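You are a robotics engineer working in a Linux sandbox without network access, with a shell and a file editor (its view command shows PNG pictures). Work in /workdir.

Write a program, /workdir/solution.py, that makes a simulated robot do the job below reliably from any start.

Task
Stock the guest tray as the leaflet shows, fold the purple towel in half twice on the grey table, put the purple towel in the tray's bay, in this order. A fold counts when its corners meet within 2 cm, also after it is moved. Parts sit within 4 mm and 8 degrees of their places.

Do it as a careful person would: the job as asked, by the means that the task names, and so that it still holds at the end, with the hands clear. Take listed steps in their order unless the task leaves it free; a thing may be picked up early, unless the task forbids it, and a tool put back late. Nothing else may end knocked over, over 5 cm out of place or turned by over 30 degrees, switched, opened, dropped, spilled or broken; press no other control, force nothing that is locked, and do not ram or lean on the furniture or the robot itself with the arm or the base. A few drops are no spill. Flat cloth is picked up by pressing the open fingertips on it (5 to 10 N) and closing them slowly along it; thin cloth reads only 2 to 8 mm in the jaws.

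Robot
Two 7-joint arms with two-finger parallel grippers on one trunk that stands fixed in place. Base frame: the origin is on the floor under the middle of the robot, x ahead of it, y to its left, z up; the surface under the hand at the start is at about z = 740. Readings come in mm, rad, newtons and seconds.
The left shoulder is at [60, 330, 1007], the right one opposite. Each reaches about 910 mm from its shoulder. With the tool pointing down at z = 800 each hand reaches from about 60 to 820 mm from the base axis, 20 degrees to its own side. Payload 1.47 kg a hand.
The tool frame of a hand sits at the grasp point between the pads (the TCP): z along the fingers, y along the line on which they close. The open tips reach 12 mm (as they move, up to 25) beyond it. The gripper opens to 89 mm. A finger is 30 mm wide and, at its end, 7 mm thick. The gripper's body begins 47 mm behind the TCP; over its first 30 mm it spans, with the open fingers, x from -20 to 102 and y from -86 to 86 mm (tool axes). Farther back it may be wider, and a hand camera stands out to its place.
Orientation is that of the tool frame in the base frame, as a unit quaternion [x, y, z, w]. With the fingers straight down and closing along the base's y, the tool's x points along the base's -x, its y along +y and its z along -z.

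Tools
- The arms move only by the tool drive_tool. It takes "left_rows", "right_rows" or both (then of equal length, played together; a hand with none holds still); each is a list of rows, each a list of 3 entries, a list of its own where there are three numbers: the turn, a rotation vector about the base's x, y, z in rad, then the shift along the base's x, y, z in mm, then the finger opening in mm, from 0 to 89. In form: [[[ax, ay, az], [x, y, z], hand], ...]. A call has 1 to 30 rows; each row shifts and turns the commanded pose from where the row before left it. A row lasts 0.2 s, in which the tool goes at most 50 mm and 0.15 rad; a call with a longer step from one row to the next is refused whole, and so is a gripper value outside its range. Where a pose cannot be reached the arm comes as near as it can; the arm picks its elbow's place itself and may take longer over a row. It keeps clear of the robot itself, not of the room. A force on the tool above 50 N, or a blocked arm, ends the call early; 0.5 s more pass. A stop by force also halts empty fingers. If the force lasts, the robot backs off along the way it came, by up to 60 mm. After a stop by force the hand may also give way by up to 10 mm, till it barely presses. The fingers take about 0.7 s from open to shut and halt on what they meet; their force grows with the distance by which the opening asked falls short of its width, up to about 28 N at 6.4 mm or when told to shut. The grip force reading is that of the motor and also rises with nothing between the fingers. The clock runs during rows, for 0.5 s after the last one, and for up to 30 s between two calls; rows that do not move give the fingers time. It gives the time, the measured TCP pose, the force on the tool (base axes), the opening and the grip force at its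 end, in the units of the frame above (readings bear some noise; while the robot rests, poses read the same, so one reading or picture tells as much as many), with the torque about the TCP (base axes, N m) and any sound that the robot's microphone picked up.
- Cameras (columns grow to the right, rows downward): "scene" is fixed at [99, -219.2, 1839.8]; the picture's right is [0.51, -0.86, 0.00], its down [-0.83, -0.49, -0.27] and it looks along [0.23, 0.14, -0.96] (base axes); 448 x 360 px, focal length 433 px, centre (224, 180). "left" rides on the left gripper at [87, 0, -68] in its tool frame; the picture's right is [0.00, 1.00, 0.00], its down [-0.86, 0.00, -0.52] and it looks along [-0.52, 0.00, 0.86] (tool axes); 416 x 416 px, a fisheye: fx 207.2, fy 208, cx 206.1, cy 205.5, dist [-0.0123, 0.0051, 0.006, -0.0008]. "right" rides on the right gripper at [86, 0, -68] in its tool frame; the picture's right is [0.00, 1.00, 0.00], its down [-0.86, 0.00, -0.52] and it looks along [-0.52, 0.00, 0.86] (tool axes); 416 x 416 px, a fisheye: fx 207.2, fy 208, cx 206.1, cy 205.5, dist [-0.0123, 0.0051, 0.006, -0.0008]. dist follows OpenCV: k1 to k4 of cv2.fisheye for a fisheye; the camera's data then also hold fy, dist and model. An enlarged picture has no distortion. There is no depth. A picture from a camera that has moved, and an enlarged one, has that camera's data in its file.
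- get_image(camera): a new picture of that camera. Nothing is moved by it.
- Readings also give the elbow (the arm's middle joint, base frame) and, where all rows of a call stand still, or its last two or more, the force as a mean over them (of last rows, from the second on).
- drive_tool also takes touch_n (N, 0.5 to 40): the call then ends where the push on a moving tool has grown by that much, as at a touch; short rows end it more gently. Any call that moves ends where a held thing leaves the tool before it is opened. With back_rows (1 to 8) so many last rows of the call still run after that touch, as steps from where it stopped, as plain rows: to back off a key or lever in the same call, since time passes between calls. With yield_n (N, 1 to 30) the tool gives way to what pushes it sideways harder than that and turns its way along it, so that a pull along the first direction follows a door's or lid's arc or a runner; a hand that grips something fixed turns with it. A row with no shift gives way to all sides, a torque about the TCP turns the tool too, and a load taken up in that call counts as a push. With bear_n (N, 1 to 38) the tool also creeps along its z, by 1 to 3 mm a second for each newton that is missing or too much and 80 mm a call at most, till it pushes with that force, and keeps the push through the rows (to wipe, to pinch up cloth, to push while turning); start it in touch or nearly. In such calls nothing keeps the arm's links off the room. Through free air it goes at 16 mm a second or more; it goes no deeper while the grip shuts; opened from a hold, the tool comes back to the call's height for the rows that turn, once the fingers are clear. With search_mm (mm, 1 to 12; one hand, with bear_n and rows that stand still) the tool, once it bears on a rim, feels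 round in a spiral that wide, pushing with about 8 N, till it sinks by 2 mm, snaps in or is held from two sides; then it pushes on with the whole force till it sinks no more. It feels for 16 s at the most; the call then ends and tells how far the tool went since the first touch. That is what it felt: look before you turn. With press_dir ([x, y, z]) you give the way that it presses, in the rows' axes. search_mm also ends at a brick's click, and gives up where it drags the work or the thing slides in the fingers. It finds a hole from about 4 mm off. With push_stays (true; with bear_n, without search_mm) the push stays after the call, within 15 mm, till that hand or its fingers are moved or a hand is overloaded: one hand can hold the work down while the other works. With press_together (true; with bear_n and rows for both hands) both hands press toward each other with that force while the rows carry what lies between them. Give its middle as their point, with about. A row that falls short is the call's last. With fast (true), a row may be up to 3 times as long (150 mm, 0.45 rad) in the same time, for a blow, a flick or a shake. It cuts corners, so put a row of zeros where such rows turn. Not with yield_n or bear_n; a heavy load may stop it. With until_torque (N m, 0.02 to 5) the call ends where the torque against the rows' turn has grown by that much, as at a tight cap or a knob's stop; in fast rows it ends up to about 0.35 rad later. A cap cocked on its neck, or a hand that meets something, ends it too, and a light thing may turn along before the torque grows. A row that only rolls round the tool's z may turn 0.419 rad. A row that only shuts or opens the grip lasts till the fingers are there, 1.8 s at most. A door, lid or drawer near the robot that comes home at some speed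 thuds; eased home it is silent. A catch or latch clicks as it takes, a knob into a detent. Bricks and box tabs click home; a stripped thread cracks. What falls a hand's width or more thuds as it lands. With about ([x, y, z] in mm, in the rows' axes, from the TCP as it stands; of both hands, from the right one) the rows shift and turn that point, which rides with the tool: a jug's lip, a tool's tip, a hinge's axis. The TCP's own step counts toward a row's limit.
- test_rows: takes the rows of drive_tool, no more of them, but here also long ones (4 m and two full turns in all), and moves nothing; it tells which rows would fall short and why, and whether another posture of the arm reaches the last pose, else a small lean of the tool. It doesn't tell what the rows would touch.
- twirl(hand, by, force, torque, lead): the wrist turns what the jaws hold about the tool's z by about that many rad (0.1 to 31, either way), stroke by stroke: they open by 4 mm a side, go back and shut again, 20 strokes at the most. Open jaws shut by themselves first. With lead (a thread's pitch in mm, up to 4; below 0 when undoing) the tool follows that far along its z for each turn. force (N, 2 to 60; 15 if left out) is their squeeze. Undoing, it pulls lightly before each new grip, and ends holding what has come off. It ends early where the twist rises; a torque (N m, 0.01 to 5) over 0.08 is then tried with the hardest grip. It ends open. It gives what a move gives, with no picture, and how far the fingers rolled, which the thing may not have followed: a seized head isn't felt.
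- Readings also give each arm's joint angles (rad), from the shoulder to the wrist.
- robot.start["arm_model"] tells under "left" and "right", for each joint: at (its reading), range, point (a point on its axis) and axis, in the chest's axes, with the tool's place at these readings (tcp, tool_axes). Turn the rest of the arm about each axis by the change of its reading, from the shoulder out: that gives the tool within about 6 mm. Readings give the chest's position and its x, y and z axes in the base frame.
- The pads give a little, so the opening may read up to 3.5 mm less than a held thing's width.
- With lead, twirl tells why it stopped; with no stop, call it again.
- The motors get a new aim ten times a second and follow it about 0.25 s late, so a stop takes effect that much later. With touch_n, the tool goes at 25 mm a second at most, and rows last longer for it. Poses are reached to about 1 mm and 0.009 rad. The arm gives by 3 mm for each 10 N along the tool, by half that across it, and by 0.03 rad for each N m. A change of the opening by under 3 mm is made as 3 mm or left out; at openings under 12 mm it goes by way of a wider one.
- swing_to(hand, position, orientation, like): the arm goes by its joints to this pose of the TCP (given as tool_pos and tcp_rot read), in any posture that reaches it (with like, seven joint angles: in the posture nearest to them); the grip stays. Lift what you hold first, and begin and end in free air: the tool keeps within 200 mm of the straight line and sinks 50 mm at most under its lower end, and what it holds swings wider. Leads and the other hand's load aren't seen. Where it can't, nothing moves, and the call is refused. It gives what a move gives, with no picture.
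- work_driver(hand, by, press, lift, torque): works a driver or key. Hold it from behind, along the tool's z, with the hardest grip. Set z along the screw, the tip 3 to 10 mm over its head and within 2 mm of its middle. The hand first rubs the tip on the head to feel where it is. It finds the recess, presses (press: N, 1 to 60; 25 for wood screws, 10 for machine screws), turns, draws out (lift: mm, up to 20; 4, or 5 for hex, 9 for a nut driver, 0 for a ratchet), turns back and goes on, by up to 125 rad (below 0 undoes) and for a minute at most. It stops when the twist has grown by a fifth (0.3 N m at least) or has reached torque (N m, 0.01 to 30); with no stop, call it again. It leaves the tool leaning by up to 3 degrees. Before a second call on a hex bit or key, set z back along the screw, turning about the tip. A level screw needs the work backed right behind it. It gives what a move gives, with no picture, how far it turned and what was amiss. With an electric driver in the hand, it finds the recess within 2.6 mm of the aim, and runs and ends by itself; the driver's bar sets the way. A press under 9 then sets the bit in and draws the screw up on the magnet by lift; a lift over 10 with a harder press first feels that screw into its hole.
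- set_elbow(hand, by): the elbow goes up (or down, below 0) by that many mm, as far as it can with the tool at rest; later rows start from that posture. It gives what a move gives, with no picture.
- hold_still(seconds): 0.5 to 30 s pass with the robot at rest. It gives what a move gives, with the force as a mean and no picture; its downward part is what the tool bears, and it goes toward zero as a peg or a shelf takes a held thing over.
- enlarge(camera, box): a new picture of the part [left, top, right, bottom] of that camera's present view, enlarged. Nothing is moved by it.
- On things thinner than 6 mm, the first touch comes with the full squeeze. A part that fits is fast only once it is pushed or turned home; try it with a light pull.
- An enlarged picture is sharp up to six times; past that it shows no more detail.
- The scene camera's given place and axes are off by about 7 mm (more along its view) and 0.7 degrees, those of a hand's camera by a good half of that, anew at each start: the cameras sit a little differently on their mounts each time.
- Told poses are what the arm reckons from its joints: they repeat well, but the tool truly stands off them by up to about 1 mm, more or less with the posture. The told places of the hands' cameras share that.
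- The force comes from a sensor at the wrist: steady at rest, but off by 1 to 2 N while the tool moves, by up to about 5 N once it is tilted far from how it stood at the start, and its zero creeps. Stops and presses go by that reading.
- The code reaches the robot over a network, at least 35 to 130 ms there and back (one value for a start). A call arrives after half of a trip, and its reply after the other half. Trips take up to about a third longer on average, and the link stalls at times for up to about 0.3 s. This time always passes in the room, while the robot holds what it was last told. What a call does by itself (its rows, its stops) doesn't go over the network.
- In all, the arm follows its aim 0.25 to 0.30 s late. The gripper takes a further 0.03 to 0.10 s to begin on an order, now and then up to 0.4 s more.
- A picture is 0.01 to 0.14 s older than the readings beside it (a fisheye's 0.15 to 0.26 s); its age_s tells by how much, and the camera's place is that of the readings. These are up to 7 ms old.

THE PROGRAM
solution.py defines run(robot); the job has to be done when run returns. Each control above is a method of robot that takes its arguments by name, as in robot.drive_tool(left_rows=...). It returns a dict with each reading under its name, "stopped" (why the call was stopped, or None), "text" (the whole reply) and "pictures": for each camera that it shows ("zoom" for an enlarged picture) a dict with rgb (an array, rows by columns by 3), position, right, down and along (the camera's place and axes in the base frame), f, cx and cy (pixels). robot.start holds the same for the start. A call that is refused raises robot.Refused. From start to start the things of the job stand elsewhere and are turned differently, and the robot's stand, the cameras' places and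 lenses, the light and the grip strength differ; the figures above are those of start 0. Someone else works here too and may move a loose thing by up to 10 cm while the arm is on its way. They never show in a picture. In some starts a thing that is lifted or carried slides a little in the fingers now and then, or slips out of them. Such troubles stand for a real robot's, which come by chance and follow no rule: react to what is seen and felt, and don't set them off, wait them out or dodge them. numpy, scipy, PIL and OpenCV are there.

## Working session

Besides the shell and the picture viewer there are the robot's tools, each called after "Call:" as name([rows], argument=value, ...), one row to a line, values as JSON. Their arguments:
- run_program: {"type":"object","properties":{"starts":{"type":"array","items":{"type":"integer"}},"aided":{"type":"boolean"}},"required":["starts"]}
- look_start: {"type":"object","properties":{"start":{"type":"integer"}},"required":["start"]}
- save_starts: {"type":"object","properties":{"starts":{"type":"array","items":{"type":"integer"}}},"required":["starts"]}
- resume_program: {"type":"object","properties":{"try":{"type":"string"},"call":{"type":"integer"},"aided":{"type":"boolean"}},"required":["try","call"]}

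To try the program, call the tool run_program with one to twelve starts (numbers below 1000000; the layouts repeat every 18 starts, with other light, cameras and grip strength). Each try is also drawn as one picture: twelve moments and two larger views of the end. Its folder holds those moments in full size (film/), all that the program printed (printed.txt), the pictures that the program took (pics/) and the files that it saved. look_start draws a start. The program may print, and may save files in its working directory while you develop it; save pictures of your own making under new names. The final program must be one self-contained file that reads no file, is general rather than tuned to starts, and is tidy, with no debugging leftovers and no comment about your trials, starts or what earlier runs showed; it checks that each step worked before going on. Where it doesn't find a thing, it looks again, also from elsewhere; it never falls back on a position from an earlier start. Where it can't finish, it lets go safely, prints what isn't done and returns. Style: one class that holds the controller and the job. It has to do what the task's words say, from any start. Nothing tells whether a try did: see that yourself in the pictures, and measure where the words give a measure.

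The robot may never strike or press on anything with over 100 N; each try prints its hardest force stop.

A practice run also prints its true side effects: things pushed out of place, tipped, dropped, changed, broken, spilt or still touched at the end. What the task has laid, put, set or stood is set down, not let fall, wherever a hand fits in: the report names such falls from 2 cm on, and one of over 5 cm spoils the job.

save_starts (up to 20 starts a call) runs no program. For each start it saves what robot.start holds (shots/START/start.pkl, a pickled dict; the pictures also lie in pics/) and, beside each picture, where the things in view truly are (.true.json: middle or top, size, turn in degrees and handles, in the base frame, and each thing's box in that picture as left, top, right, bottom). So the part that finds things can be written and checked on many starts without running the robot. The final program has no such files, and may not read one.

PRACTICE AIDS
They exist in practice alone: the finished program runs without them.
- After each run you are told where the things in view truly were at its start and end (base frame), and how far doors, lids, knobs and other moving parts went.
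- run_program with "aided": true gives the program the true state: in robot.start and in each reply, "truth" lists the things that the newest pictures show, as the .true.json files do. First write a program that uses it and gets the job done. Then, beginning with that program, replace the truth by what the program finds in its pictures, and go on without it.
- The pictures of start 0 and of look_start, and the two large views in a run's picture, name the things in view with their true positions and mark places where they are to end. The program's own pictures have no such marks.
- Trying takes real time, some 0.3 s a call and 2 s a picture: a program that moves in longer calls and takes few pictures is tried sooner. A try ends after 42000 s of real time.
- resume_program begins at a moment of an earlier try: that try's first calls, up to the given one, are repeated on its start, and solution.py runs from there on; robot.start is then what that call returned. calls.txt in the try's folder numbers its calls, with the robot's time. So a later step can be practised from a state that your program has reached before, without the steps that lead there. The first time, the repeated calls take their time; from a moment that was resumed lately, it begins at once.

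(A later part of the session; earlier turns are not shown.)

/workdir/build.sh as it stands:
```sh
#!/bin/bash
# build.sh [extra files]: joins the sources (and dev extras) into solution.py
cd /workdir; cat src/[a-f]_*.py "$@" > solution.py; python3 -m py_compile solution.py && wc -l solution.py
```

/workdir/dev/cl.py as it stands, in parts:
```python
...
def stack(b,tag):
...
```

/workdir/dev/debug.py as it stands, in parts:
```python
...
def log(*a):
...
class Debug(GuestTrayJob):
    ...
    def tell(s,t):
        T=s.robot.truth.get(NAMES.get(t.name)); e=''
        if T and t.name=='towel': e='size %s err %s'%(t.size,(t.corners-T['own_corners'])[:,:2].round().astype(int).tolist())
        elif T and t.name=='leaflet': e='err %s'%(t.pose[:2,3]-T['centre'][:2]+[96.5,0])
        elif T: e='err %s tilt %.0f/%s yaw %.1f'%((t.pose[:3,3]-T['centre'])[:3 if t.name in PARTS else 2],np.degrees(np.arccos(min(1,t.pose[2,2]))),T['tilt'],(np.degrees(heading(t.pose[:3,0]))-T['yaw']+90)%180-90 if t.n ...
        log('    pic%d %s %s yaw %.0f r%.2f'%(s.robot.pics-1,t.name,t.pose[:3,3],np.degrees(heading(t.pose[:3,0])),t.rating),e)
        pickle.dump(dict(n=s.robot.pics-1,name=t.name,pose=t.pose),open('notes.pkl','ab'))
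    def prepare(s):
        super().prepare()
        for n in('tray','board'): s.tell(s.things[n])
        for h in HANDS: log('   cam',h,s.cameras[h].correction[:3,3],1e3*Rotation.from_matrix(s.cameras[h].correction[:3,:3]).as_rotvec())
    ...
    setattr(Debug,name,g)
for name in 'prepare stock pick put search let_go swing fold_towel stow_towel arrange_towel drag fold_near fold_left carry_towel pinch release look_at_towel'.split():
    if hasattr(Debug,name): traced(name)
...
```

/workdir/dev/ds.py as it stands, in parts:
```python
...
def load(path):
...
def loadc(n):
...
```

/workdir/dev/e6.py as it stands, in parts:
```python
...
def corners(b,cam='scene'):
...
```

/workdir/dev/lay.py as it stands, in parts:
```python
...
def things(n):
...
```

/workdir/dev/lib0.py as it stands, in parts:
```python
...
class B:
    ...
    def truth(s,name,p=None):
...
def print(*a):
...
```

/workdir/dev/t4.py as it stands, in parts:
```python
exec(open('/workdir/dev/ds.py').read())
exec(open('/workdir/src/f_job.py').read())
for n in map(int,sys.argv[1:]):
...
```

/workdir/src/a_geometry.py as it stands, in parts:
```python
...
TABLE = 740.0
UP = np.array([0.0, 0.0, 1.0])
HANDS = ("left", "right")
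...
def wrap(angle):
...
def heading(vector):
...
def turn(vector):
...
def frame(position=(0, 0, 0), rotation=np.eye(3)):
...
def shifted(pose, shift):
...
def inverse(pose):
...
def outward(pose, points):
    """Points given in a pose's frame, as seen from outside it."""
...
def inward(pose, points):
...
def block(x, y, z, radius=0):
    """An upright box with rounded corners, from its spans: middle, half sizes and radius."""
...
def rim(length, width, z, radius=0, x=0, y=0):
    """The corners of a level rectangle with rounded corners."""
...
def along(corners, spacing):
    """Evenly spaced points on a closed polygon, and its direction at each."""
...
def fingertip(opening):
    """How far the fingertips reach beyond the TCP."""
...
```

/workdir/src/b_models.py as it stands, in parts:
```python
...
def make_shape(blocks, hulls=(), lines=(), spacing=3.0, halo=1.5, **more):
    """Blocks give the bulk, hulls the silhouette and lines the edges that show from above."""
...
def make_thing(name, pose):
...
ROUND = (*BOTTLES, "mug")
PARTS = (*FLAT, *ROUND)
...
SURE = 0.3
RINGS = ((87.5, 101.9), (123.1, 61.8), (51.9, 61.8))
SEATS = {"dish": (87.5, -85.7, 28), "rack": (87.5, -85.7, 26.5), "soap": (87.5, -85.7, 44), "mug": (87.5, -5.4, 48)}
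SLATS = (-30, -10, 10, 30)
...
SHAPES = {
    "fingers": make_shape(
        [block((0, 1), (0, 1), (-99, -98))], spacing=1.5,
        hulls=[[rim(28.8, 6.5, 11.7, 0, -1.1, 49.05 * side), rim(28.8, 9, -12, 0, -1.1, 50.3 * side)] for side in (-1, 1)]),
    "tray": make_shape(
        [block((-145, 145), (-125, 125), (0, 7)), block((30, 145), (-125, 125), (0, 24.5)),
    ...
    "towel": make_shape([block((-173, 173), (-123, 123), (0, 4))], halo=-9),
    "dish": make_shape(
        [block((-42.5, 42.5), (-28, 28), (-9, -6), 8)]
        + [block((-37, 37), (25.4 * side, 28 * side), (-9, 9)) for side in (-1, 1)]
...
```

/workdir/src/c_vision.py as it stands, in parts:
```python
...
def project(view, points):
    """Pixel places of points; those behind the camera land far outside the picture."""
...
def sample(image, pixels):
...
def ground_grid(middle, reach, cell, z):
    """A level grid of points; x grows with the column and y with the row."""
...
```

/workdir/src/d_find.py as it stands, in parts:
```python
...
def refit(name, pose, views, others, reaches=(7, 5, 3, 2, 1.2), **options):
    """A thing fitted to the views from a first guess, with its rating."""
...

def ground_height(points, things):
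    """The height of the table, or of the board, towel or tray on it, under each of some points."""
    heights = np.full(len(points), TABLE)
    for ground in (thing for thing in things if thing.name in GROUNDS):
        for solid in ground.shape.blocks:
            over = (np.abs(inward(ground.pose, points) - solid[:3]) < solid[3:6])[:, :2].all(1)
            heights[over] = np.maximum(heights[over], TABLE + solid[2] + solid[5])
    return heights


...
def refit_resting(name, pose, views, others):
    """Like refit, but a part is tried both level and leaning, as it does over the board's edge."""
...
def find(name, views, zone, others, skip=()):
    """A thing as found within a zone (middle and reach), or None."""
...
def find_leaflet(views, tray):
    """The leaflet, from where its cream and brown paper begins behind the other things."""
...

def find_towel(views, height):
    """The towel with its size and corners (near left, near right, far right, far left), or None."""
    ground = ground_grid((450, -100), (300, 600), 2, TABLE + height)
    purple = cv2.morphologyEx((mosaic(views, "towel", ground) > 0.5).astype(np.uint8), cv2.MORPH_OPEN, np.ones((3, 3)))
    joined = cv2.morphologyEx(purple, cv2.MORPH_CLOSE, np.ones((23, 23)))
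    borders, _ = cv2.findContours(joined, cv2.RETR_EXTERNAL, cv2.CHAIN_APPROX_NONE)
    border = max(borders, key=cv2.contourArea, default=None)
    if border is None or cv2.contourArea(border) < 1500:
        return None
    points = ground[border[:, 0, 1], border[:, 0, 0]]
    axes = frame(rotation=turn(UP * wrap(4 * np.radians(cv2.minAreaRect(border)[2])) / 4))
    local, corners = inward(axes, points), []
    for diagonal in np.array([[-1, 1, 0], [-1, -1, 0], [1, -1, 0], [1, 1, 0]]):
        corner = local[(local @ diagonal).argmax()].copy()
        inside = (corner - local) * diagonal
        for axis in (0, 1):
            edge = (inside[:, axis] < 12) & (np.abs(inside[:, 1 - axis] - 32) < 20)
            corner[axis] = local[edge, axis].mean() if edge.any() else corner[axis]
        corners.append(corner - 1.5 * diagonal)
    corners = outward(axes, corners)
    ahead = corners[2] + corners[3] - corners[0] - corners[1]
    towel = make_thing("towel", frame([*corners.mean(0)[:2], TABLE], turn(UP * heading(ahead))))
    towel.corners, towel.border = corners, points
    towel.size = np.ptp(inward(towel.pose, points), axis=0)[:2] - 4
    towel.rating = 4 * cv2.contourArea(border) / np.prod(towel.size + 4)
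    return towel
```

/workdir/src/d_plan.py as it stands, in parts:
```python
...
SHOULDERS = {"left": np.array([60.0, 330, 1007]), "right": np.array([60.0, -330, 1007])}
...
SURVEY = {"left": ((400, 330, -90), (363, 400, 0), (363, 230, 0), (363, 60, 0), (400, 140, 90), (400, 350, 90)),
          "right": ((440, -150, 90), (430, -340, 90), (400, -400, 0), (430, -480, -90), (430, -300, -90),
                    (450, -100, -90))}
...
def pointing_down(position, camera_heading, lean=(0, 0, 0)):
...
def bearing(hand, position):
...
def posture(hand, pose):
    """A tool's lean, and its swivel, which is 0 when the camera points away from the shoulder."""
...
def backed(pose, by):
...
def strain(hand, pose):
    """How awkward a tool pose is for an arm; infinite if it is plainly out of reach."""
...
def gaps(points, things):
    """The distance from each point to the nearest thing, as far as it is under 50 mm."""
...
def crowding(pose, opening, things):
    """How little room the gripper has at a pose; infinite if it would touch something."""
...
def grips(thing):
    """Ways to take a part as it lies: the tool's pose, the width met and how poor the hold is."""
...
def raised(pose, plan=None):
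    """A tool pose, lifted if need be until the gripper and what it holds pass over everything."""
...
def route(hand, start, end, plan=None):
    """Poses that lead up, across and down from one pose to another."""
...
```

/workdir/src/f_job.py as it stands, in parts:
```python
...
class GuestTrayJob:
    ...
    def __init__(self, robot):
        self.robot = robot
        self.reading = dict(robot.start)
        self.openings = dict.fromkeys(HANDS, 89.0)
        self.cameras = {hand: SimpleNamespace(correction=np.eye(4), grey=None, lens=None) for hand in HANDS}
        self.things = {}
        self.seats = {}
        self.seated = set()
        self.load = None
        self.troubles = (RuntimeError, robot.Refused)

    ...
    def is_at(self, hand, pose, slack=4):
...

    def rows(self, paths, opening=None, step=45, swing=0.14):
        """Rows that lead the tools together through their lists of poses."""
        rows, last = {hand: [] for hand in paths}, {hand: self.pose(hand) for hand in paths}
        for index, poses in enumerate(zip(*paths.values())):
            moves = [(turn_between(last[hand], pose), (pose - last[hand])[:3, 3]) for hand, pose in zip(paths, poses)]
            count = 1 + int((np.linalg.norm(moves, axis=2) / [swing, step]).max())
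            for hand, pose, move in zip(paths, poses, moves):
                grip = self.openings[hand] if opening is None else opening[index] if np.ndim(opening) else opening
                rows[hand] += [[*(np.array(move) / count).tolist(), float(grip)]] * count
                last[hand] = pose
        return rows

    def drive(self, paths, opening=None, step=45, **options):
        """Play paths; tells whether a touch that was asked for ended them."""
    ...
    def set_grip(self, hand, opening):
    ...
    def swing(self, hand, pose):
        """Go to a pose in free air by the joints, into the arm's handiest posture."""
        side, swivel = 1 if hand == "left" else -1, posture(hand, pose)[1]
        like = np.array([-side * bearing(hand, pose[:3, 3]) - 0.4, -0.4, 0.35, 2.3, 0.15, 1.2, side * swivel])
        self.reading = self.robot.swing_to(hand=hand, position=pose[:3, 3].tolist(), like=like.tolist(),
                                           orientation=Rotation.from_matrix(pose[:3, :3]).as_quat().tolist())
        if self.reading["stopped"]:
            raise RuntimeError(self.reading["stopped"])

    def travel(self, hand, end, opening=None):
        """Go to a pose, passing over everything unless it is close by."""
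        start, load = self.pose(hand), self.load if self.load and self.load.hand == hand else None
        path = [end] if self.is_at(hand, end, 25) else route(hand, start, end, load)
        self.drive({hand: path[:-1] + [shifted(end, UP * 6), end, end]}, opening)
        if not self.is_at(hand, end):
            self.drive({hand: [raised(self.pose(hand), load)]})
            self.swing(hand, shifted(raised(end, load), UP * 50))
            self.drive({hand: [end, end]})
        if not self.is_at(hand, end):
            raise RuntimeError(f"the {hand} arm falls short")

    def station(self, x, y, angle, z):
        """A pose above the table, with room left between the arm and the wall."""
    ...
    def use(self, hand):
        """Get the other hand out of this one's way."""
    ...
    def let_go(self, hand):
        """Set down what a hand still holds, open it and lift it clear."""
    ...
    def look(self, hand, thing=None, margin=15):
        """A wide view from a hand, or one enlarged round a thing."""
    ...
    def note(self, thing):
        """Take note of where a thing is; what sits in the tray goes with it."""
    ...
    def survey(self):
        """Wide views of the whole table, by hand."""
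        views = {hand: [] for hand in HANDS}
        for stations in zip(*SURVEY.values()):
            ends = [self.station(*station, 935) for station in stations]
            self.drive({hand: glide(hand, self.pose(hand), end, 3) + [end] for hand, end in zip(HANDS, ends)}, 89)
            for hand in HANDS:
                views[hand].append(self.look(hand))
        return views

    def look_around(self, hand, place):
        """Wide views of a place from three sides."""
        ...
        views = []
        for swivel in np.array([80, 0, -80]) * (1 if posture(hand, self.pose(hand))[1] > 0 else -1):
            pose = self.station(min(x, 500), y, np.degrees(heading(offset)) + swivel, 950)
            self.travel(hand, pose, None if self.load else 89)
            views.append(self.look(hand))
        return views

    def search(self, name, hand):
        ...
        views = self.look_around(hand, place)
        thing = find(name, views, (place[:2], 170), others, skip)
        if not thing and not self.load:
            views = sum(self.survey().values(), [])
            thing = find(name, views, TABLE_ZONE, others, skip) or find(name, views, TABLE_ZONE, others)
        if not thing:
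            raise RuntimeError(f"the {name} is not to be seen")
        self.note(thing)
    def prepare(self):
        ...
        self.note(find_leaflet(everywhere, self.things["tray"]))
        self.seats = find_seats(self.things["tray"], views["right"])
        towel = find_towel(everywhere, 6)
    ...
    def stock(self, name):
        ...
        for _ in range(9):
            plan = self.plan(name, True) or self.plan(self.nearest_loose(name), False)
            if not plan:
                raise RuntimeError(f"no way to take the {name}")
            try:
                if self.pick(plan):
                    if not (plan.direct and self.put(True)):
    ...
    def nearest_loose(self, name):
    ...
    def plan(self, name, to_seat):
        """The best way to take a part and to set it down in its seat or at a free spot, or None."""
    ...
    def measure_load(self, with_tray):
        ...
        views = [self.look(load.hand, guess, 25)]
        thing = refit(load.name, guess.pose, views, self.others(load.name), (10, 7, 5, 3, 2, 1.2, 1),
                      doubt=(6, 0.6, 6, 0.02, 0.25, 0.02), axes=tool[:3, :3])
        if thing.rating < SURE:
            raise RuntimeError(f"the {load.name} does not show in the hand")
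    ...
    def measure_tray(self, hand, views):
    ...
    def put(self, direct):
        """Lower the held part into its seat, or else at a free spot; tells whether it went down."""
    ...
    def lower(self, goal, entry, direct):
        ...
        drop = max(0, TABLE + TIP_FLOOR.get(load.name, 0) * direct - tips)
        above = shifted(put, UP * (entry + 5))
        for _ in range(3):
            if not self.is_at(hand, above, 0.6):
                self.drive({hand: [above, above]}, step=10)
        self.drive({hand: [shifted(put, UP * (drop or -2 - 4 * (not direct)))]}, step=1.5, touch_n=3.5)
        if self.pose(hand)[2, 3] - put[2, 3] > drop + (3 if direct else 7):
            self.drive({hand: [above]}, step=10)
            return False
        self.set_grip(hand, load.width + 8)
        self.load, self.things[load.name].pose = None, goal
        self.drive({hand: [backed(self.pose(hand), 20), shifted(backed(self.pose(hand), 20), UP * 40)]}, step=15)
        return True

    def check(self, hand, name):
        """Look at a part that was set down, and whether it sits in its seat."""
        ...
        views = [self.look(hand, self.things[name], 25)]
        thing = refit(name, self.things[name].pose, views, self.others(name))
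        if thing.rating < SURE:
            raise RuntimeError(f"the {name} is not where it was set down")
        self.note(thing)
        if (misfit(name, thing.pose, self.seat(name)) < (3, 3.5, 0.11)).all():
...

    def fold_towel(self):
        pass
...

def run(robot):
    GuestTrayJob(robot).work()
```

```bash
cd /workdir && cp -r src src_v1 && python3 - <<'E'
import re
def sub(path, old, new):
    s=open(path).read(); assert s.count(old)==1,(path,old,s.count(old)); open(path,'w').write(s.replace(old,new))

# ---- models
sub('src/b_models.py','"soap": (87.5, -85.7, 44)','"soap": (87.5, -85.7, 45)')
sub('src/b_models.py','''    "dish": make_shape(
''','''    "bundle": make_shape([block((-60, 60), (-60, 60), (-65, 65))]),
    "dish": make_shape(
''')

# ---- finding
sub('src/d_find.py','''def ground_height(''','''def refit_expected(name, pose, views, others, departures, **options):
    """Like refit, for a part that is expected close to a pose but may have made one of some departures."""
    expected = refit(name, pose, views, others, (3, 2, 1.2, 1), **options)
    departed = max((refit(name, departure @ pose, views, others, **options) for departure in departures),
                   key=lambda thing: thing.rating)
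    return departed if departed.rating > 1.12 * expected.rating else expected


def ground_height(''')
sub('src/d_find.py','''def find_towel(views, height):
    """The towel with its size and corners (near left, near right, far right, far left), or None."""
''','''def find_brink(views):
    """The x of the table's near edge, where the dark floor gives way to it."""
    ground = ground_grid((260, -100), (120, 400), 2, TABLE)
    total, count = 0, 0.1
    for view in views:
        pixels = project(view, ground)
        room = sample(view.room, pixels)
        total, count = total + room * sample(view.lab[..., 0], pixels), count + room
    return ground[0, ndimage.gaussian_filter1d(np.median(total / count, 0), 1.5, order=1).argmax(), 0]


def find_towel(views, height, yaw=None):
    """The towel with its size and corners (near left, near right, far right, far left), or None."""
''')
sub('src/d_find.py','''cv2.contourArea(border) < 1500''','''cv2.contourArea(border) < 800''')
sub('src/d_find.py','''    axes = frame(rotation=turn(UP * wrap(4 * np.radians(cv2.minAreaRect(border)[2])) / 4))
''','''    yaw = wrap(4 * np.radians(cv2.minAreaRect(border)[2])) / 4 if yaw is None else yaw
    axes = frame(rotation=turn(UP * yaw))
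''')
E
cat > src/e_cloth.py <<'E'


# The room that the hands need between the flat towel and other things.
TOWEL_ROOM = {"board": 12, "tray": 30, "leaflet": 30}
CARRY = dict(s=32, reach=58, lean=0.25, lean2=0.25, x=-60, turn=0.1, way=((60, 125), (60, 98), (44, 62), (17, 30), (0, 3)), open=8)


def towel_lack(pose, size, things, brink):
    """How much room the flat towel lacks at a pose, for the fingers at its edges and the cameras beside it."""
    edges = outward(pose, along(rim(*size, 4), 20)[0])
    cameras = outward(pose, along(rim(size[0] - 30, size[1] + 170, 70), 20)[0])
    lacks = [brink + 4 - edges[:, 0], 5 - gaps(cameras, things)]
    lacks += [TOWEL_ROOM.get(thing.name, 30) - gaps(edges, [thing]) for thing in things]
    return np.linalg.norm(np.maximum(np.concatenate(lacks), 0), 4)


def towel_spot(towel, things, brink):
    """Where the flat towel should lie to be folded, or None if it lies well enough."""
    def lack(pose):
        return towel_lack(pose, towel.size, things, brink)
    spot = min((frame((brink + 7 + towel.size[0] / 2, y, TABLE)) for y in range(-300, 300, 4)),
               key=lambda pose: lack(pose) + abs((pose - towel.pose)[1, 3]) / 40)
    return spot if lack(towel.pose) > lack(spot) + 6 else None


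def pinching(tip, direction, side, lean, opening=0):
    """The tool pose that has a fingertip at a point, the other finger being behind it along a direction.

    The fingers lean into that direction, and the camera stands out to its left (side 1) or right (-1).
    """
    tool = pointing_down(tip, heading(direction) + side * np.pi / 2, np.cross(direction, UP) * lean)
    return shifted(backed(tool, fingertip(opening)), -opening / 2 * (direction * np.cos(lean) + UP * np.sin(lean)))


def at_height(point, height):
    return np.array([*point[:2], TABLE + height])
E
python3 - <<'E'
def sub(path, old, new):
    s=open(path).read(); assert s.count(old)==1,(path,old,s.count(old)); open(path,'w').write(s.replace(old,new))
f='/workdir/src/f_job.py'
sub(f,'''        self.load = None
        self.troubles''','''        self.brink = None
        self.load = None
        self.troubles''')
sub(f,'''        side, swivel = 1 if hand == "left" else -1, posture(hand, pose)[1]
        like = np.array([-side * bearing(hand, pose[:3, 3]) - 0.4, -0.4, 0.35, 2.3, 0.15, 1.2, side * swivel])
''','''        side, tuck = (1, 0.8) if hand == "left" else (-1, 0.4)
        like = np.array([-side * bearing(hand, pose[:3, 3]) - tuck, -0.4, tuck, 2.3, 0.15, 1.2,
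                         side * posture(hand, pose)[1]])
''')
sub(f,'''        start, load = self.pose(hand), self.load if self.load and self.load.hand == hand else None
        path = [end] if self.is_at(hand, end, 25) else route(hand, start, end, load)
''','''        load = self.load if self.load and self.load.hand == hand else None
        if hand == "left" and not self.is_tucked():
            self.drive({hand: [shifted(raised(self.pose(hand), load), UP * 30)]}, opening)
            self.swing(hand, self.pose(hand))
        path = [end] if self.is_at(hand, end, 25) else route(hand, self.pose(hand), end, load)
''')
sub(f,'''    def rows(self, paths''','''    def is_tucked(self):
        """Whether the left elbow leans inward, away from the wall beside it."""
        arm = turn(UP * bearing("left", self.pose("left")[:3, 3]))
        return (self.reading["left_elbow"] - SHOULDERS["left"]) @ arm[:, 1] < -45

    def rows(self, paths''')
sub(f,'''            pose = self.station(min(x, 500), y, np.degrees(heading(offset)) + swivel, 950)
            self.travel(hand, pose, None if self.load else 89)
''','''            pose = self.station(min(x, 500), y, np.degrees(heading(offset)) + swivel, 950)
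            self.travel(hand, raised(pose, self.load), None if self.load else 89)
''')
sub(f,'''        views = {hand: [] for hand in HANDS}
        for stations''','''        views = {hand: [] for hand in HANDS}
        for hand in HANDS:
            self.travel(hand, self.station(*SURVEY[hand][0], 935), 89)
        for stations''')
sub(f,'''        thing = find(name, views, (place[:2], 170), others, skip)
        if not thing and not self.load:
''','''        thing = find(name, views, (place[:2], 170), others, skip)
        if name in PARTS:
            unmoved = refit_resting(name, self.things[name].pose, views, others)
            thing = unmoved if unmoved.rating > (thing.rating if thing else SURE) else thing
        if not thing and not self.load:
''')
sub(f,'''        self.seats = find_seats''','''        self.brink = find_brink(everywhere)
        self.seats = find_seats''')
sub(f,'''            plan = self.plan(name, True) or self.plan(self.nearest_loose(name), False)
            if not plan:
                raise RuntimeError(f"no way to take the {name}")
            try:
''','''            plan = self.plan(name, True) or self.plan(self.nearest_loose(name), False)
            if not plan:
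                raise RuntimeError(f"no way to take the {name}")
            try:
''')
sub(f,'''        thing = refit(load.name, guess.pose, views, self.others(load.name), (10, 7, 5, 3, 2, 1.2, 1),
                      doubt=(6, 0.6, 6, 0.02, 0.25, 0.02), axes=tool[:3, :3])
''','''        slides = [tool @ frame(UP * down, turn([0, pitch, 0])) @ inverse(tool)
                  for down, pitch in ((0, 0), (7, 0), (3, 0.2), (3, -0.2))]
        thing = refit_expected(load.name, guess.pose, views, self.others(load.name), slides,
                               doubt=(5, 0.6, 5, 0.02, 0.2, 0.02), axes=tool[:3, :3])
''')
s=open(f).read()
a=s.index('        above = shifted(put, UP * (entry + 5))'); b=s.index('        self.set_grip(hand, load.width + 8)')
s=s[:a]+'''        above = shifted(put, UP * (entry + 5))
        for _ in range(2):
            if not self.is_at(hand, above, 0.8):
                self.drive({hand: [above, above]}, step=10)
        self.drive({hand: [shifted(put, UP * (drop or -2 - 4 * (not direct)))]}, step=1.5, touch_n=3.5)
        limit = put[2, 3] + drop + (3 if direct and load.name == "dish" else 7)
        if direct and load.name in ("dish", *ROUND) and self.pose(hand)[2, 3] > limit:
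            self.feel(hand)
        if self.pose(hand)[2, 3] > limit:
            self.drive({hand: [above]}, step=10)
            return False
'''+s[b:]
s=s.replace('''    def check(self, hand, name):''','''    def feel(self, hand):
        """Feel round for the hole on whose rim the held part bears."""
        self.reading = self.robot.drive_tool(**{hand + "_rows": self.rows({hand: [self.pose(hand)] * 2})[hand]},
                                             bear_n=8, search_mm=4, press_dir=[0, 0, -1])

    def check(self, hand, name):''')
s=s.replace('''        thing = refit(name, self.things[name].pose, views, self.others(name))
        if thing.rating < SURE:
            raise RuntimeError(f"the {name} is not where it was set down")
''','''        pose = self.things[name].pose
        tilts = [pose @ frame(UP * 4, turn(lean)) @ inverse(pose)
                 for lean in ([0, 0, 0], [0.2, 0, 0], [-0.2, 0, 0], [0, 0.15, 0], [0, -0.15, 0])]
        thing = refit_expected(name, pose, views, self.others(name), tilts)
        if thing.rating < SURE:
            raise RuntimeError(f"the {name} is not where it was set down")
''')
a=s.index('    def fold_towel(self):'); b=s.index('\n\ndef run(robot)')
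s=s[:a]+'''    def look_at_towel(self):
        """Find the towel from both sides, and tell how many times it is folded."""
        for _ in range(3):
            pose = self.things["towel"].pose
            x, y = np.clip(pose[:2, 3], (340, -250), (500, 200))
            for hand, side in sorted(zip(HANDS, (1, -1)), key=lambda pair: pair[1] * (self.pose(pair[0])[1, 3] - y)):
                self.travel(hand, self.station(x, y + 105 * side, 90 * side, 935), 89)
            views = [self.look(hand) for hand in HANDS]
            towel = find_towel(views, 5) or find_towel(sum(self.survey().values(), []), 5)
            if not towel:
                raise RuntimeError("the towel is not to be seen")
            shares = towel.size / (2 * SHAPES["towel"].half[:2])
            folds = int((shares < 0.75).sum())
            self.note(find_towel(views, 5 + 4 * folds) or towel)
            if np.linalg.norm((towel.pose - pose)[:2, 3]) < 40:
                break
        return folds

    def fold_towel(self):
        last = "it does not lie right"
        for _ in range(9):
            try:
                folds = self.look_at_towel()
                if folds == 2:
                    return
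                if folds == 1:
                    self.fold_left()
                elif not self.arrange_towel():
                    self.fold_near()
            except self.troubles as trouble:
                last = trouble
                for hand in HANDS:
                    self.let_go(hand)
        raise RuntimeError(f"the towel is not folded: {last}")

    def arrange_towel(self):
        """Slide the flat towel to where there is room to fold it; tells whether that was needed."""
        towel, others = self.things["towel"], self.others("towel")
        spot = towel_spot(towel, others, self.brink)
        if spot is None:
            return False
        way = inward(towel.pose, spot[:3, 3])[:2]
        lead = way / max(15, np.abs(way).max()) * (towel.size / 2 - 60)
        point, move = outward(towel.pose, [*lead, 9 + fingertip(50)]), spot @ inverse(towel.pose)
        options = [(hand, pointing_down(point, yaw)) for hand in HANDS for yaw in np.arange(4) * np.pi / 2]
        hand, start = min(options, key=lambda option: sum(
            strain(option[0], pose) + crowding(pose, 50, others) for pose in (option[1], move @ option[1])))
        self.use(hand)
        self.travel(hand, start, 50)
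        self.drive({hand: [start] * 4 + [move @ start] * 2}, step=8, bear_n=4)
        self.drive({hand: [shifted(self.pose(hand), UP * 40)]}, step=20)
        towel.pose = spot
        return True

    def fingertip_place(self, hand, direction):
        """Where the fingertip is that is foremost along a direction."""
        pose, width = self.pose(hand), self.width(hand)
        return outward(pose, [0, np.sign(pose[:3, 1] @ direction) * width / 2, fingertip(width)])

    def pinch(self, grips, direction, reach, lean, layers):
        """Press on the towel at some reach inside an edge, and sweep that edge up into the jaws.

        grips gives for each hand its place, its camera's side and the corner that this camera checks.
        """
        towel, opening = self.things["towel"], (reach + 10) / np.cos(lean)
        height = max({1: 9, 2: 17, 4: 32}[layers], 6 + opening * np.sin(lean))

        def poses(opening):
            return {hand: pinching(at_height(place, height), direction, side, lean, opening)
                    for hand, (place, side, _) in grips.items()}
        for hand, pose in poses(opening).items():
            self.travel(hand, shifted(pose, UP * 50), opening)
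        self.drive({hand: [pose, pose] for hand, pose in poses(opening).items()}, step=20)
        seen = find_towel([self.look(hand) for hand in grips], 2 + 3 * layers, heading(towel.pose[:3, 0]))
        self.compare(seen, [corner for *_, corner in grips.values()])
        openings = [opening] * 6 + [*np.linspace(opening, 5 + 3 * layers, 9)]
        self.drive({hand: [poses(each)[hand] for each in openings + openings[-1:] * 2] for hand in grips},
                   openings + [0, 0], bear_n=7)
        self.check_hold(grips, layers)

    def compare(self, seen, corners):
        if not seen or np.abs(seen.corners - self.things["towel"].corners)[corners, :2].max() > 18:
            raise RuntimeError("the towel has moved")

    def check_hold(self, hands, layers):
        if min(self.width(hand) for hand in hands) < 2.2 * layers:
            raise RuntimeError("the towel is not between the fingers")

    def release(self, sides, direction, lean, opening, floor):
        """Open the jaws backward from their foremost fingers, above a floor, and lift them off the towel."""
        paths = {}
        openings = np.linspace(max(self.width(hand) for hand in sides), opening, 7)[1:]
        for hand, side in sides.items():
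            tip = self.fingertip_place(hand, direction)
            paths[hand] = [pinching([*tip[:2], max(tip[2], TABLE + floor + (each + 7) * np.sin(lean))],
                                    direction, side, lean, each) for each in openings]
        self.drive(paths, openings)
        self.load = None
        self.drive({hand: [shifted(self.pose(hand), UP * 90)] for hand in sides}, step=25)

    def turn_over(self, ends, direction, leans, rise):
        """Lead the pinched edge in an arc to where each hand's end and camera's side are given."""
        paths = {}
        for hand, (end, side) in ends.items():
            start = backed(self.pose(hand), -fingertip(0))[:3, 3]
            paths[hand] = [pinching(start + (end - start) * (1 - np.cos(angle)) / 2 + UP * rise * np.sin(angle),
                                    direction, side, np.interp(angle, (0, np.pi), leans))
                           for angle in np.linspace(0, np.pi, 11)[1:]]
        self.drive(paths, step=30)

    def fold_near(self):
        """Lay the far edge on the near one, with both hands."""
        towel = self.things["towel"]
        near_left, near_right, far_right, far_left = towel.corners
        ahead, left = towel.pose[:3, 0], towel.pose[:3, 1]
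        self.pinch({"left": (far_left - 25 * left - 35 * ahead, -1, 3),
                    "right": (far_right + 25 * left - 35 * ahead, 1, 2)}, -ahead, 35, 0, 1)
        self.turn_over({"left": (at_height(near_left - 17 * left + 43 * ahead, 17), -1),
                        "right": (at_height(near_right + 33 * left + 43 * ahead, 17), 1)}, -ahead, (0, -0.1), 95)
        self.check_hold(HANDS, 1)
        self.release({"left": 1, "right": -1}, ahead, 0.1, 47, 7)
        towel.pose = shifted(towel.pose, -ahead * towel.size[0] / 4)

    def fold_left(self):
        """Lay the right edge on the left one."""
        towel = self.things["towel"]
        near_left, near_right, far_right, far_left = towel.corners
        ahead, left = towel.pose[:3, 0], towel.pose[:3, 1]
        width = (near_left + far_left - near_right - far_right) @ left / 2
        edge = outward(towel.pose, [inward(towel.pose, towel.corners)[:2, 0].mean() + 75, -width / 2, 0])
        self.use("right")
        self.pinch({"right": (edge + 48 * left, -1, 2)}, left, 48, 0.1, 2)
        self.turn_over({"right": (at_height(edge + (width - 48) * left, 30), -1)}, left, (0.1, -0.3), 70)
        self.check_hold(["right"], 2)
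        self.release({"right": 1}, -left, 0.3, 68, 14)
        towel.pose = shifted(towel.pose, left * width / 4)

    def stow_towel(self):
        C = CARRY
        towel, hand, lean = self.things["towel"], "right", C["lean"]
        left, back = towel.pose[:3, 1], towel.size[0] / 2 - C["s"]
        place = outward(towel.pose, [-back, 0, 0])

        def laying(side, way):
            bay = self.things["tray"].pose @ frame((C["x"], 0, 7), turn(UP * (-np.pi / 2 - C["turn"])))
            return [pinching(outward(bay, [-back, out - 8, 13 + up]), bay[:3, 1], side, lean) for out, up in way]
        self.use(hand)
        side = min((-1, 1), key=lambda side: strain(hand, pinching(place, left, side, lean)) + sum(
            strain(hand, pose) + crowding(shifted(pose, UP * 12), 50, self.others("towel")) for pose in laying(side, C["way"][-3:])))
        self.pinch({hand: (place, side, 2 if side < 0 else 1)}, left, C["reach"], lean, 4)
        self.load = SimpleNamespace(name="bundle", hand=hand, hold=frame(UP * 90))
        self.drive({hand: [shifted(self.pose(hand), left * out + UP * up) for out, up in ((13, 38), (45, 91), (58, 121))]},
                   step=20)
        self.travel(hand, raised(laying(side, C["way"])[0], self.load))
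        self.check_hold([hand], 4)
        self.measure_tray(hand, [])
        self.lay(hand, laying(side, C["way"]))
        direction = turn(UP * -C["turn"]) @ self.things["tray"].pose[:3, 0]
        self.release({hand: side}, direction, lean, (C["reach"] + C["open"]) / np.cos(lean), 9)

    def lay(self, hand, path):
        self.drive({hand: path}, step=20)
'''+s[b:]
open(f,'w').write(s)
E
cat >> dev/t6.py <<'E'
E
cat > dev/t7.py <<'E'
exec(open('/workdir/dev/ds.py').read())
exec(open('/workdir/src/e_cloth.py').read())
import json
for n in map(int,sys.argv[1:]):
    V,C,T=loadc(n); A=[v for v in V if v.fisheye is not None]
    W={k:make_thing(k,p) for k,p in pickle.load(open('/workdir/dev/world%d.pkl'%n,'rb')).items()}
    W['leaflet']=find_leaflet(A,W['tray']); b=find_brink(A); t=find_towel(A,6); del W['towel']
    for k,v in {**SEATS,'pink':(*RINGS[0],48),'yellow':(*RINGS[1],48),'green':(*RINGS[2],48)}.items(): W[k].pose=W['tray'].pose@frame(v)
    O=list(W.values()); t0=time.time(); s=towel_spot(t,O,b)
    print(n,'brink',b,'leaflet',W['leaflet'].pose[0,3]-b,'%.0f'%np.degrees(heading(W['leaflet'].pose[:3,0])),'yaw %.1f'%np.degrees(heading(t.pose[:3,0])),'size',t.size,'lack %.0f'%towel_lack(t.pose,t.size,O,b),None if s is None else ((s-t.pose)[:2,3],round(towel_lack(s,t.size,O,b))),'t%.1f'%(time.time()-t0),flush=True)
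E
(OMP_NUM_THREADS=1 python3 dev/t7.py 0 1 2 3 4 5 6 7 8 > dev/o1.txt 2>&1 &  OMP_NUM_THREADS=1 python3 dev/t7.py 9 10 11 12 13 14 15 16 17 > dev/o2.txt 2>&1; wait); cat dev/o1.txt dev/o2.txt
```

```text
0 brink 222.0 leaflet 394.0 -2 yaw -1.5 size [349.04 246.33] lack 27 (array([-21.99, -14.23]), 0) t0.2
1 brink 272.0 leaflet 400.0 -2 yaw -2.2 size [346.04 248.66] lack 49 (array([-42.25,  -0.59]), 0) t0.2
2 brink 222.0 leaflet 394.0 0 yaw 0.5 size [348.17 247.  ] lack 4 None t0.2
3 brink 222.0 leaflet 394.0 -2 yaw 1.8 size [346.51 246.24] lack 59 (array([-41.87, -17.59]), 0) t0.2
4 brink 222.0 leaflet 394.0 2 yaw -12.7 size [350.68 243.76] lack 33 (array([ -2.49, -61.61]), 3) t0.2
5 brink 272.0 leaflet 408.0 -8 yaw 1.1 size [356.43 249.24] lack 59 (array([-48.75,   3.81]), 0) t0.2
6 brink 272.0 leaflet 388.0 2 yaw -4.7 size [346.96 247.3 ] lack 35 (array([-14.09, -10.26]), 6) t0.2
7 brink 224.0 leaflet 388.0 2 yaw -10.7 size [351.27 245.78] lack 36 (array([   0.84, -105.6 ]), 10) t0.2
8 brink 270.0 leaflet 406.0 -6 yaw -0.4 size [355.8 247.1] lack 60 (array([-49.04,   1.8 ]), 0) t0.3
9 brink 270.0 leaflet 390.0 -2 yaw -7.9 size [347.93 246.31] lack 38 (array([-21.18, -26.78]), 0) t0.2
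10 brink 222.0 leaflet 382.0 -2 yaw -3.8 size [346.28 248.39] lack 63 (array([-36.31,   8.11]), 3) t0.2
11 brink 220.0 leaflet 400.0 -4 yaw 1.2 size [348.62 246.36] lack 61 (array([-50.93,   0.63]), 0) t0.2
12 brink 220.0 leaflet 392.0 -2 yaw 0.1 size [344.33 248.05] lack 59 (array([-40.78,  -0.82]), 0) t0.2
13 brink 220.0 leaflet 404.0 -4 yaw 0.3 size [356.28 247.24] lack 62 (array([-47.8 ,   1.95]), 0) t0.2
14 brink 224.0 leaflet 392.0 -2 yaw -2.7 size [344.97 248.8 ] lack 53 (array([-37.3 ,  12.39]), 5) t0.2
15 brink 220.0 leaflet 400.0 -2 yaw 2.7 size [347.16 258.75] lack 72 (array([-46.75,  75.85]), 6) t0.2
16 brink 222.0 leaflet 394.0 -2 yaw -2.4 size [348.01 247.19] lack 64 (array([-42.42,  -0.75]), 0) t0.2
17 brink 272.0 leaflet 392.0 -2 yaw 0.8 size [346.64 248.4 ] lack 60 (array([-38.57,   0.98]), 0) t0.2
```

```bash
cd /workdir && cat > dev/t8.py <<'E'
exec(open('/workdir/dev/ds.py').read())
exec(open('/workdir/src/e_cloth.py').read())
n=7
V,C,T=loadc(n); A=[v for v in V if v.fisheye is not None]
W={k:make_thing(k,p) for k,p in pickle.load(open('/workdir/dev/world%d.pkl'%n,'rb')).items()}
W['leaflet']=find_leaflet(A,W['tray']); b=find_brink(A); t=find_towel(A,6); del W['towel']
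for k,v in {**SEATS,'pink':(*RINGS[0],48),'yellow':(*RINGS[1],48),'green':(*RINGS[2],48)}.items(): W[k].pose=W['tray'].pose@frame(v)
print({k:v.pose[:3,3].round() for k,v in W.items()})
for y in range(-90,40,15):
    p=frame((b+7+t.size[0]/2,y,740)); print(y,{k:round(towel_lack(p,t.size,[o],b)) for k,o in W.items()})
ground = ground_grid((260, -100), (120, 400), 2, TABLE)
total, count = 0, 0.1
for view in A:
    pixels = project(view, ground); room = sample(view.room, pixels)
    total, count = total + room * sample(view.lab[..., 0], pixels), count + room
print(np.c_[ground[0,:,0],np.median(total/count,0)][25:55].T)
print(T.keys()); print(T['grey table'])
E
OMP_NUM_THREADS=1 python3 dev/t8.py
```

```text
{'tray': array([ 424., -399.,  740.]), 'leaflet': array([612., -72., 740.]), 'yellow': array([ 376., -270.,  788.]), 'pink': array([ 332., -301.,  788.]), 'green': array([ 368., -341.,  788.]), 'mug': array([ 439., -313.,  788.]), 'soap': array([ 519., -322.,  785.]), 'dish': array([ 519., -322.,  768.]), 'rack': array([ 519., -322.,  766.]), 'board': array([361., 307., 740.])}
-90 {'tray': 1, 'leaflet': 9, 'yellow': 0, 'pink': 6, 'green': 0, 'mug': 9, 'soap': 0, 'dish': 0, 'rack': 0, 'board': 0}
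-75 {'tray': 0, 'leaflet': 9, 'yellow': 5, 'pink': 0, 'green': 0, 'mug': 3, 'soap': 0, 'dish': 0, 'rack': 0, 'board': 0}
-60 {'tray': 0, 'leaflet': 10, 'yellow': 5, 'pink': 0, 'green': 0, 'mug': 0, 'soap': 0, 'dish': 0, 'rack': 0, 'board': 0}
-45 {'tray': 0, 'leaflet': 11, 'yellow': 2, 'pink': 0, 'green': 0, 'mug': 0, 'soap': 0, 'dish': 0, 'rack': 0, 'board': 0}
-30 {'tray': 0, 'leaflet': 12, 'yellow': 0, 'pink': 0, 'green': 0, 'mug': 0, 'soap': 0, 'dish': 0, 'rack': 0, 'board': 0}
-15 {'tray': 0, 'leaflet': 13, 'yellow': 0, 'pink': 0, 'green': 0, 'mug': 0, 'soap': 0, 'dish': 0, 'rack': 0, 'board': 0}
0 {'tray': 0, 'leaflet': 13, 'yellow': 0, 'pink': 0, 'green': 0, 'mug': 0, 'soap': 0, 'dish': 0, 'rack': 0, 'board': 0}
15 {'tray': 0, 'leaflet': 14, 'yellow': 0, 'pink': 0, 'green': 0, 'mug': 0, 'soap': 0, 'dish': 0, 'rack': 0, 'board': 0}
30 {'tray': 0, 'leaflet': 15, 'yellow': 0, 'pink': 0, 'green': 0, 'mug': 0, 'soap': 0, 'dish': 0, 'rack': 0, 'board': 14}
[[190.   192.   194.   196.   198.   200.   202.   204.   206.   208.   210.   212.   214.   216.   218.   220.   222.   224.   226.   228.   230.   232.   234.
  236.   238.   240.   242.   244.   246.   248.  ]
 [  2.52   2.49   2.48   2.46   2.45   2.45   2.48   2.49   2.57   2.65   3.02   3.76   4.52   5.42   8.09  12.64  18.04  23.76  30.08  35.21  37.83  39.42  39.97
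   40.18  39.94  39.76  39.46  39.16  38.95  38.58]]
dict_keys(['bamboo guest tray', 'white soap dish', 'bamboo soap rack', 'orange guest soap', 'blue tooth mug', 'green guest bottle', 'pink guest bottle', 'yellow guest bottle', 'purple towel', 'grey table', "tray's bay", 'toiletries board', 'guest tray leaflet'])
{'name': 'grey table', 'top': [645.0, -20.0, 740.0], 'size': [1260.0, 830.0], 'yaw': -90.0}
```

```bash
cd /workdir && ls shots | sort -n | tr '\n' ' '; python3 - <<'E'
def sub(path, old, new):
    s=open(path).read(); assert s.count(old)==1,(path,old,s.count(old)); open(path,'w').write(s.replace(old,new))
sub('src/d_find.py','''    return ground[0, ndimage.gaussian_filter1d(np.median(total / count, 0), 1.5, order=1).argmax(), 0]
''','''    light = np.median(total / count, 0)
    rise = np.diff(light[:-10]).argmax()
    return ground[0, rise + (light[rise:] > 0.9 * light[rise + 8]).argmax(), 0]
''')
s=open('src/e_cloth.py').read()
a=s.index('def towel_lack'); b=s.index('def pinching')
s=s[:a]+'''def towel_lack(pose, things, brink):
    """How much room the flat towel lacks at a pose, for the fingers at its edges and the cameras beside it."""
    length, width, _ = 2 * SHAPES["towel"].half
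    edges = outward(pose, along(rim(length, width, 4), 20)[0])
    cameras = outward(pose, ground_grid((0, 0), (length / 2 - 13, width / 2 + 87), 20, 70).reshape(-1, 3))
    lacks = [brink + 2 - edges[:, 0], 5 - gaps(cameras, things)]
    lacks += [TOWEL_ROOM.get(thing.name, 30) - gaps(edges, [thing]) for thing in things]
    return np.linalg.norm(np.maximum(np.concatenate(lacks), 0), 4)


def towel_spot(towel, things, brink):
    """Where the flat towel should lie to be folded, or None if it lies well enough."""
    sides = [thing for thing in things if thing.name != "leaflet"]
    spot = min((frame((brink + 6 + towel.shape.half[0], y, TABLE)) for y in range(-300, 300, 4)),
               key=lambda pose: towel_lack(pose, sides, brink) + abs((pose - towel.pose)[1, 3]) / 40)
    return spot if towel_lack(towel.pose, things, brink) > towel_lack(spot, things, brink) + 7 else None


'''+s[b:]
open('src/e_cloth.py','w').write(s)
s=open('dev/t7.py').read().replace('t.size,O,b','O,b'); open('dev/t7.py','w').write(s)
sub('src/f_job.py','''        self.release({hand: side}, direction, lean, (C["reach"] + C["open"]) / np.cos(lean), 9)
''','''        self.release({hand: side}, direction, lean, (C["reach"] + C["open"]) / np.cos(lean), 9)
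        self.note(find_towel(self.look_around(hand, outward(self.things["tray"].pose, [-55, 0, 0])), 20))
''')
sub('dev/debug.py','''        if T and t.name=='towel': e='size %s err %s'%(t.size,(t.corners-T['own_corners'])[:,:2].round().astype(int).tolist())
''','''        if T and t.name=='towel': e='size %s '%t.size+('err %s'%(t.corners-T['own_corners'])[:,:2].round().astype(int).tolist() if t.size[0]>260 else 'c0 err %s '%(t.corners[0]-T['own_corners'][0])[:2]+s.stack())
''')
sub('dev/debug.py','''    def prepare(s):
''','''    def stack(s):
        T=s.robot.truth.get('purple towel')
        if not T: return ''
        c=np.array(T['own_corners']); m=np.array(T['centre']); g=m-c.mean(0); sp=np.linalg.norm((c[:,None]-c[None])[...,:2],axis=2).max()
        an=heading(g)+np.arctan2(61,86) if sp<100 else heading(c[0]-c[1])-np.pi/2; L=(c-c[0])@turn(UP*an)
        if sp>100: return 'HALF left %s right %s top %d'%((L[3]-L[0]).round(),(L[2]-L[1]).round(),T['top_z']-740)
        out=' '.join('%3d,%3d,%2d'%(*L[i,:2],c[i,2]-740) for i in(0,3,2,1))+' top %d SPREAD %.0f at %s %.0fdeg'%(T['top_z']-740,sp,c[0,:2],np.degrees(an))
        tr=s.things['tray'].pose
        if abs(inward(tr,m)[:2]).max()<140: out+=' BAY mid %s c0 %s turn %.0f'%(inward(tr,m).round(),inward(tr,c[0]).round(),np.degrees(wrap(an-heading(tr[:3,0])+np.pi/2)))
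        return out
    def compare(s,seen,corners):
        log('    compare',None if seen is None else (seen.corners-s.things['towel'].corners)[corners,:2].round().tolist()); super().compare(seen,corners)
    def check_hold(s,hands,n):
        log('    hold',[(s.width(h),s.reading[h+'_grip_force'],round(s.pose(h)[2,3])) for h in hands]); super().check_hold(hands,n)
    def stock_tray(s):
        if not CFG.get('towel'): super().stock_tray()
    def lower(s,goal,entry,direct):
        if direct and CFG.get('offset') and s.load.name in('dish',*ROUND) and s.load.name not in CFG: CFG[s.load.name]=1; goal=shifted(goal,goal[:3,1]*CFG['offset'])
        return super().lower(goal,entry,direct)
    def feel(s,h):
        p=s.pose(h); super().feel(h); log('    FEEL',(s.pose(h)-p)[:3,3],s.reading['stopped'],s.reading['text'][:300].replace('\\n',' '))
    def lay(s,h,path):
        if not CFG.get('watch'): return super().lay(h,path)
        for p in path:
            s.drive({h:[p]},step=20); s.look(h); T=s.robot.truth['purple towel']; tr=s.things['tray'].pose
            log('    lay tips',inward(tr,backed(s.pose(h),-25)[:3,3]).round(),'corners',inward(tr,T['own_corners']).round().tolist(),'mid',inward(tr,T['centre']).round())
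    def prepare(s):
''')
sub('dev/debug.py','''def run(robot):
    job=''','''CFG={}
def run(robot):
    CFG.update(CFGS.get(round(float(robot.start['pictures']['scene']['position'][0]+robot.start['pictures']['scene']['position'][1]),1),{})); CARRY.update(CFG.get('carry',{})); log('CFG',CFG)
    job=''')
sub('dev/debug.py',"fold_towel stow_towel arrange_towel drag","feel fold_towel stow_towel arrange_towel drag")
E
cat > mk.py <<'E'
import pickle,subprocess
def mk(cfgs={},default={}):
    D={}
    for n,c in cfgs.items():
        p=pickle.load(open('/workdir/shots/%d/start.pkl'%n,'rb'))['pictures']['scene']['position']; k=round(float(p[0]+p[1]),1); assert k not in D; D[k]=c
    open('/workdir/dev/cfg.py','w').write('CFGS=%r\nCFG.update(%r)\n'%(D,default))
    subprocess.run(['/workdir/build.sh','dev/debug.py','dev/cfg.py']); print(list(cfgs))
E
(OMP_NUM_THREADS=1 python3 dev/t7.py 0 1 2 3 4 5 6 7 8 > dev/o1.txt 2>&1 &  OMP_NUM_THREADS=1 python3 dev/t7.py 9 10 11 12 13 14 15 16 17 > dev/o2.txt 2>&1; wait); cat dev/o1.txt dev/o2.txt
python3 -c "
from mk import mk
mk({17:dict(towel=1,watch=1),1:dict(towel=1),5:dict(towel=1,watch=1)})"
```

```text
0 1 2 3 4 5 6 7 8 9 10 11 12 13 14 15 16 17 35 53 71 89 107 125 143 161 179 197 0 brink 226.0 leaflet 390.0 -2 yaw -1.5 size [349.04 246.33] lack 24 (array([-20.51, -14.23]), 0) t0.2
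1 brink 276.0 leaflet 396.0 -2 yaw -2.2 size [346.04 248.66] lack 49 (array([-39.27,  -0.59]), 0) t0.2
2 brink 224.0 leaflet 392.0 0 yaw 0.5 size [348.17 247.  ] lack 2 None t0.2
3 brink 228.0 leaflet 388.0 -2 yaw 1.8 size [346.51 246.24] lack 59 (array([-37.13, -17.59]), 0) t0.2
4 brink 226.0 leaflet 390.0 2 yaw -12.7 size [350.68 243.76] lack 33 (array([ -1.83, -13.61]), 3) t0.2
5 brink 276.0 leaflet 404.0 -8 yaw 1.1 size [356.43 249.24] lack 55 (array([-50.97,  -0.19]), 0) t0.2
6 brink 276.0 leaflet 384.0 2 yaw -4.7 size [346.96 247.3 ] lack 35 (array([-11.57,   1.74]), 9) t0.2
7 brink 230.0 leaflet 382.0 2 yaw -10.7 size [351.27 245.78] lack 32 (array([ 3.2, -9.6]), 14) t0.2
8 brink 274.0 leaflet 402.0 -6 yaw -0.4 size [355.8 247.1] lack 56 (array([-50.93,   1.8 ]), 0) t0.2
9 brink 276.0 leaflet 384.0 -2 yaw -7.9 size [347.93 246.31] lack 37 (array([-17.15, -26.78]), 3) t0.2
10 brink 226.0 leaflet 378.0 -2 yaw -3.8 size [346.28 248.39] lack 63 (array([-33.45,   0.11]), 7) t0.2
11 brink 224.0 leaflet 396.0 -4 yaw 1.2 size [348.62 246.36] lack 60 (array([-49.24,   0.63]), 0) t0.2
12 brink 226.0 leaflet 386.0 -2 yaw 0.1 size [344.33 248.05] lack 60 (array([-34.95,  -0.82]), 1) t0.2
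13 brink 224.0 leaflet 400.0 -4 yaw 0.3 size [356.28 247.24] lack 58 (array([-49.94,   1.95]), 0) t0.2
14 brink 228.0 leaflet 388.0 -2 yaw -2.7 size [344.97 248.8 ] lack 54 (array([-33.78,  12.39]), 3) t0.2
15 brink 226.0 leaflet 394.0 -2 yaw 2.7 size [347.16 258.75] lack 70 (array([-42.33,  71.85]), 0) t0.2
16 brink 226.0 leaflet 390.0 -2 yaw -2.4 size [348.01 247.19] lack 61 (array([-40.43,  -0.75]), 0) t0.2
17 brink 276.0 leaflet 388.0 -2 yaw 0.8 size [346.64 248.4 ] lack 60 (array([-35.89,   0.98]), 0) t0.2
1591 solution.py
[17, 1, 5]
```

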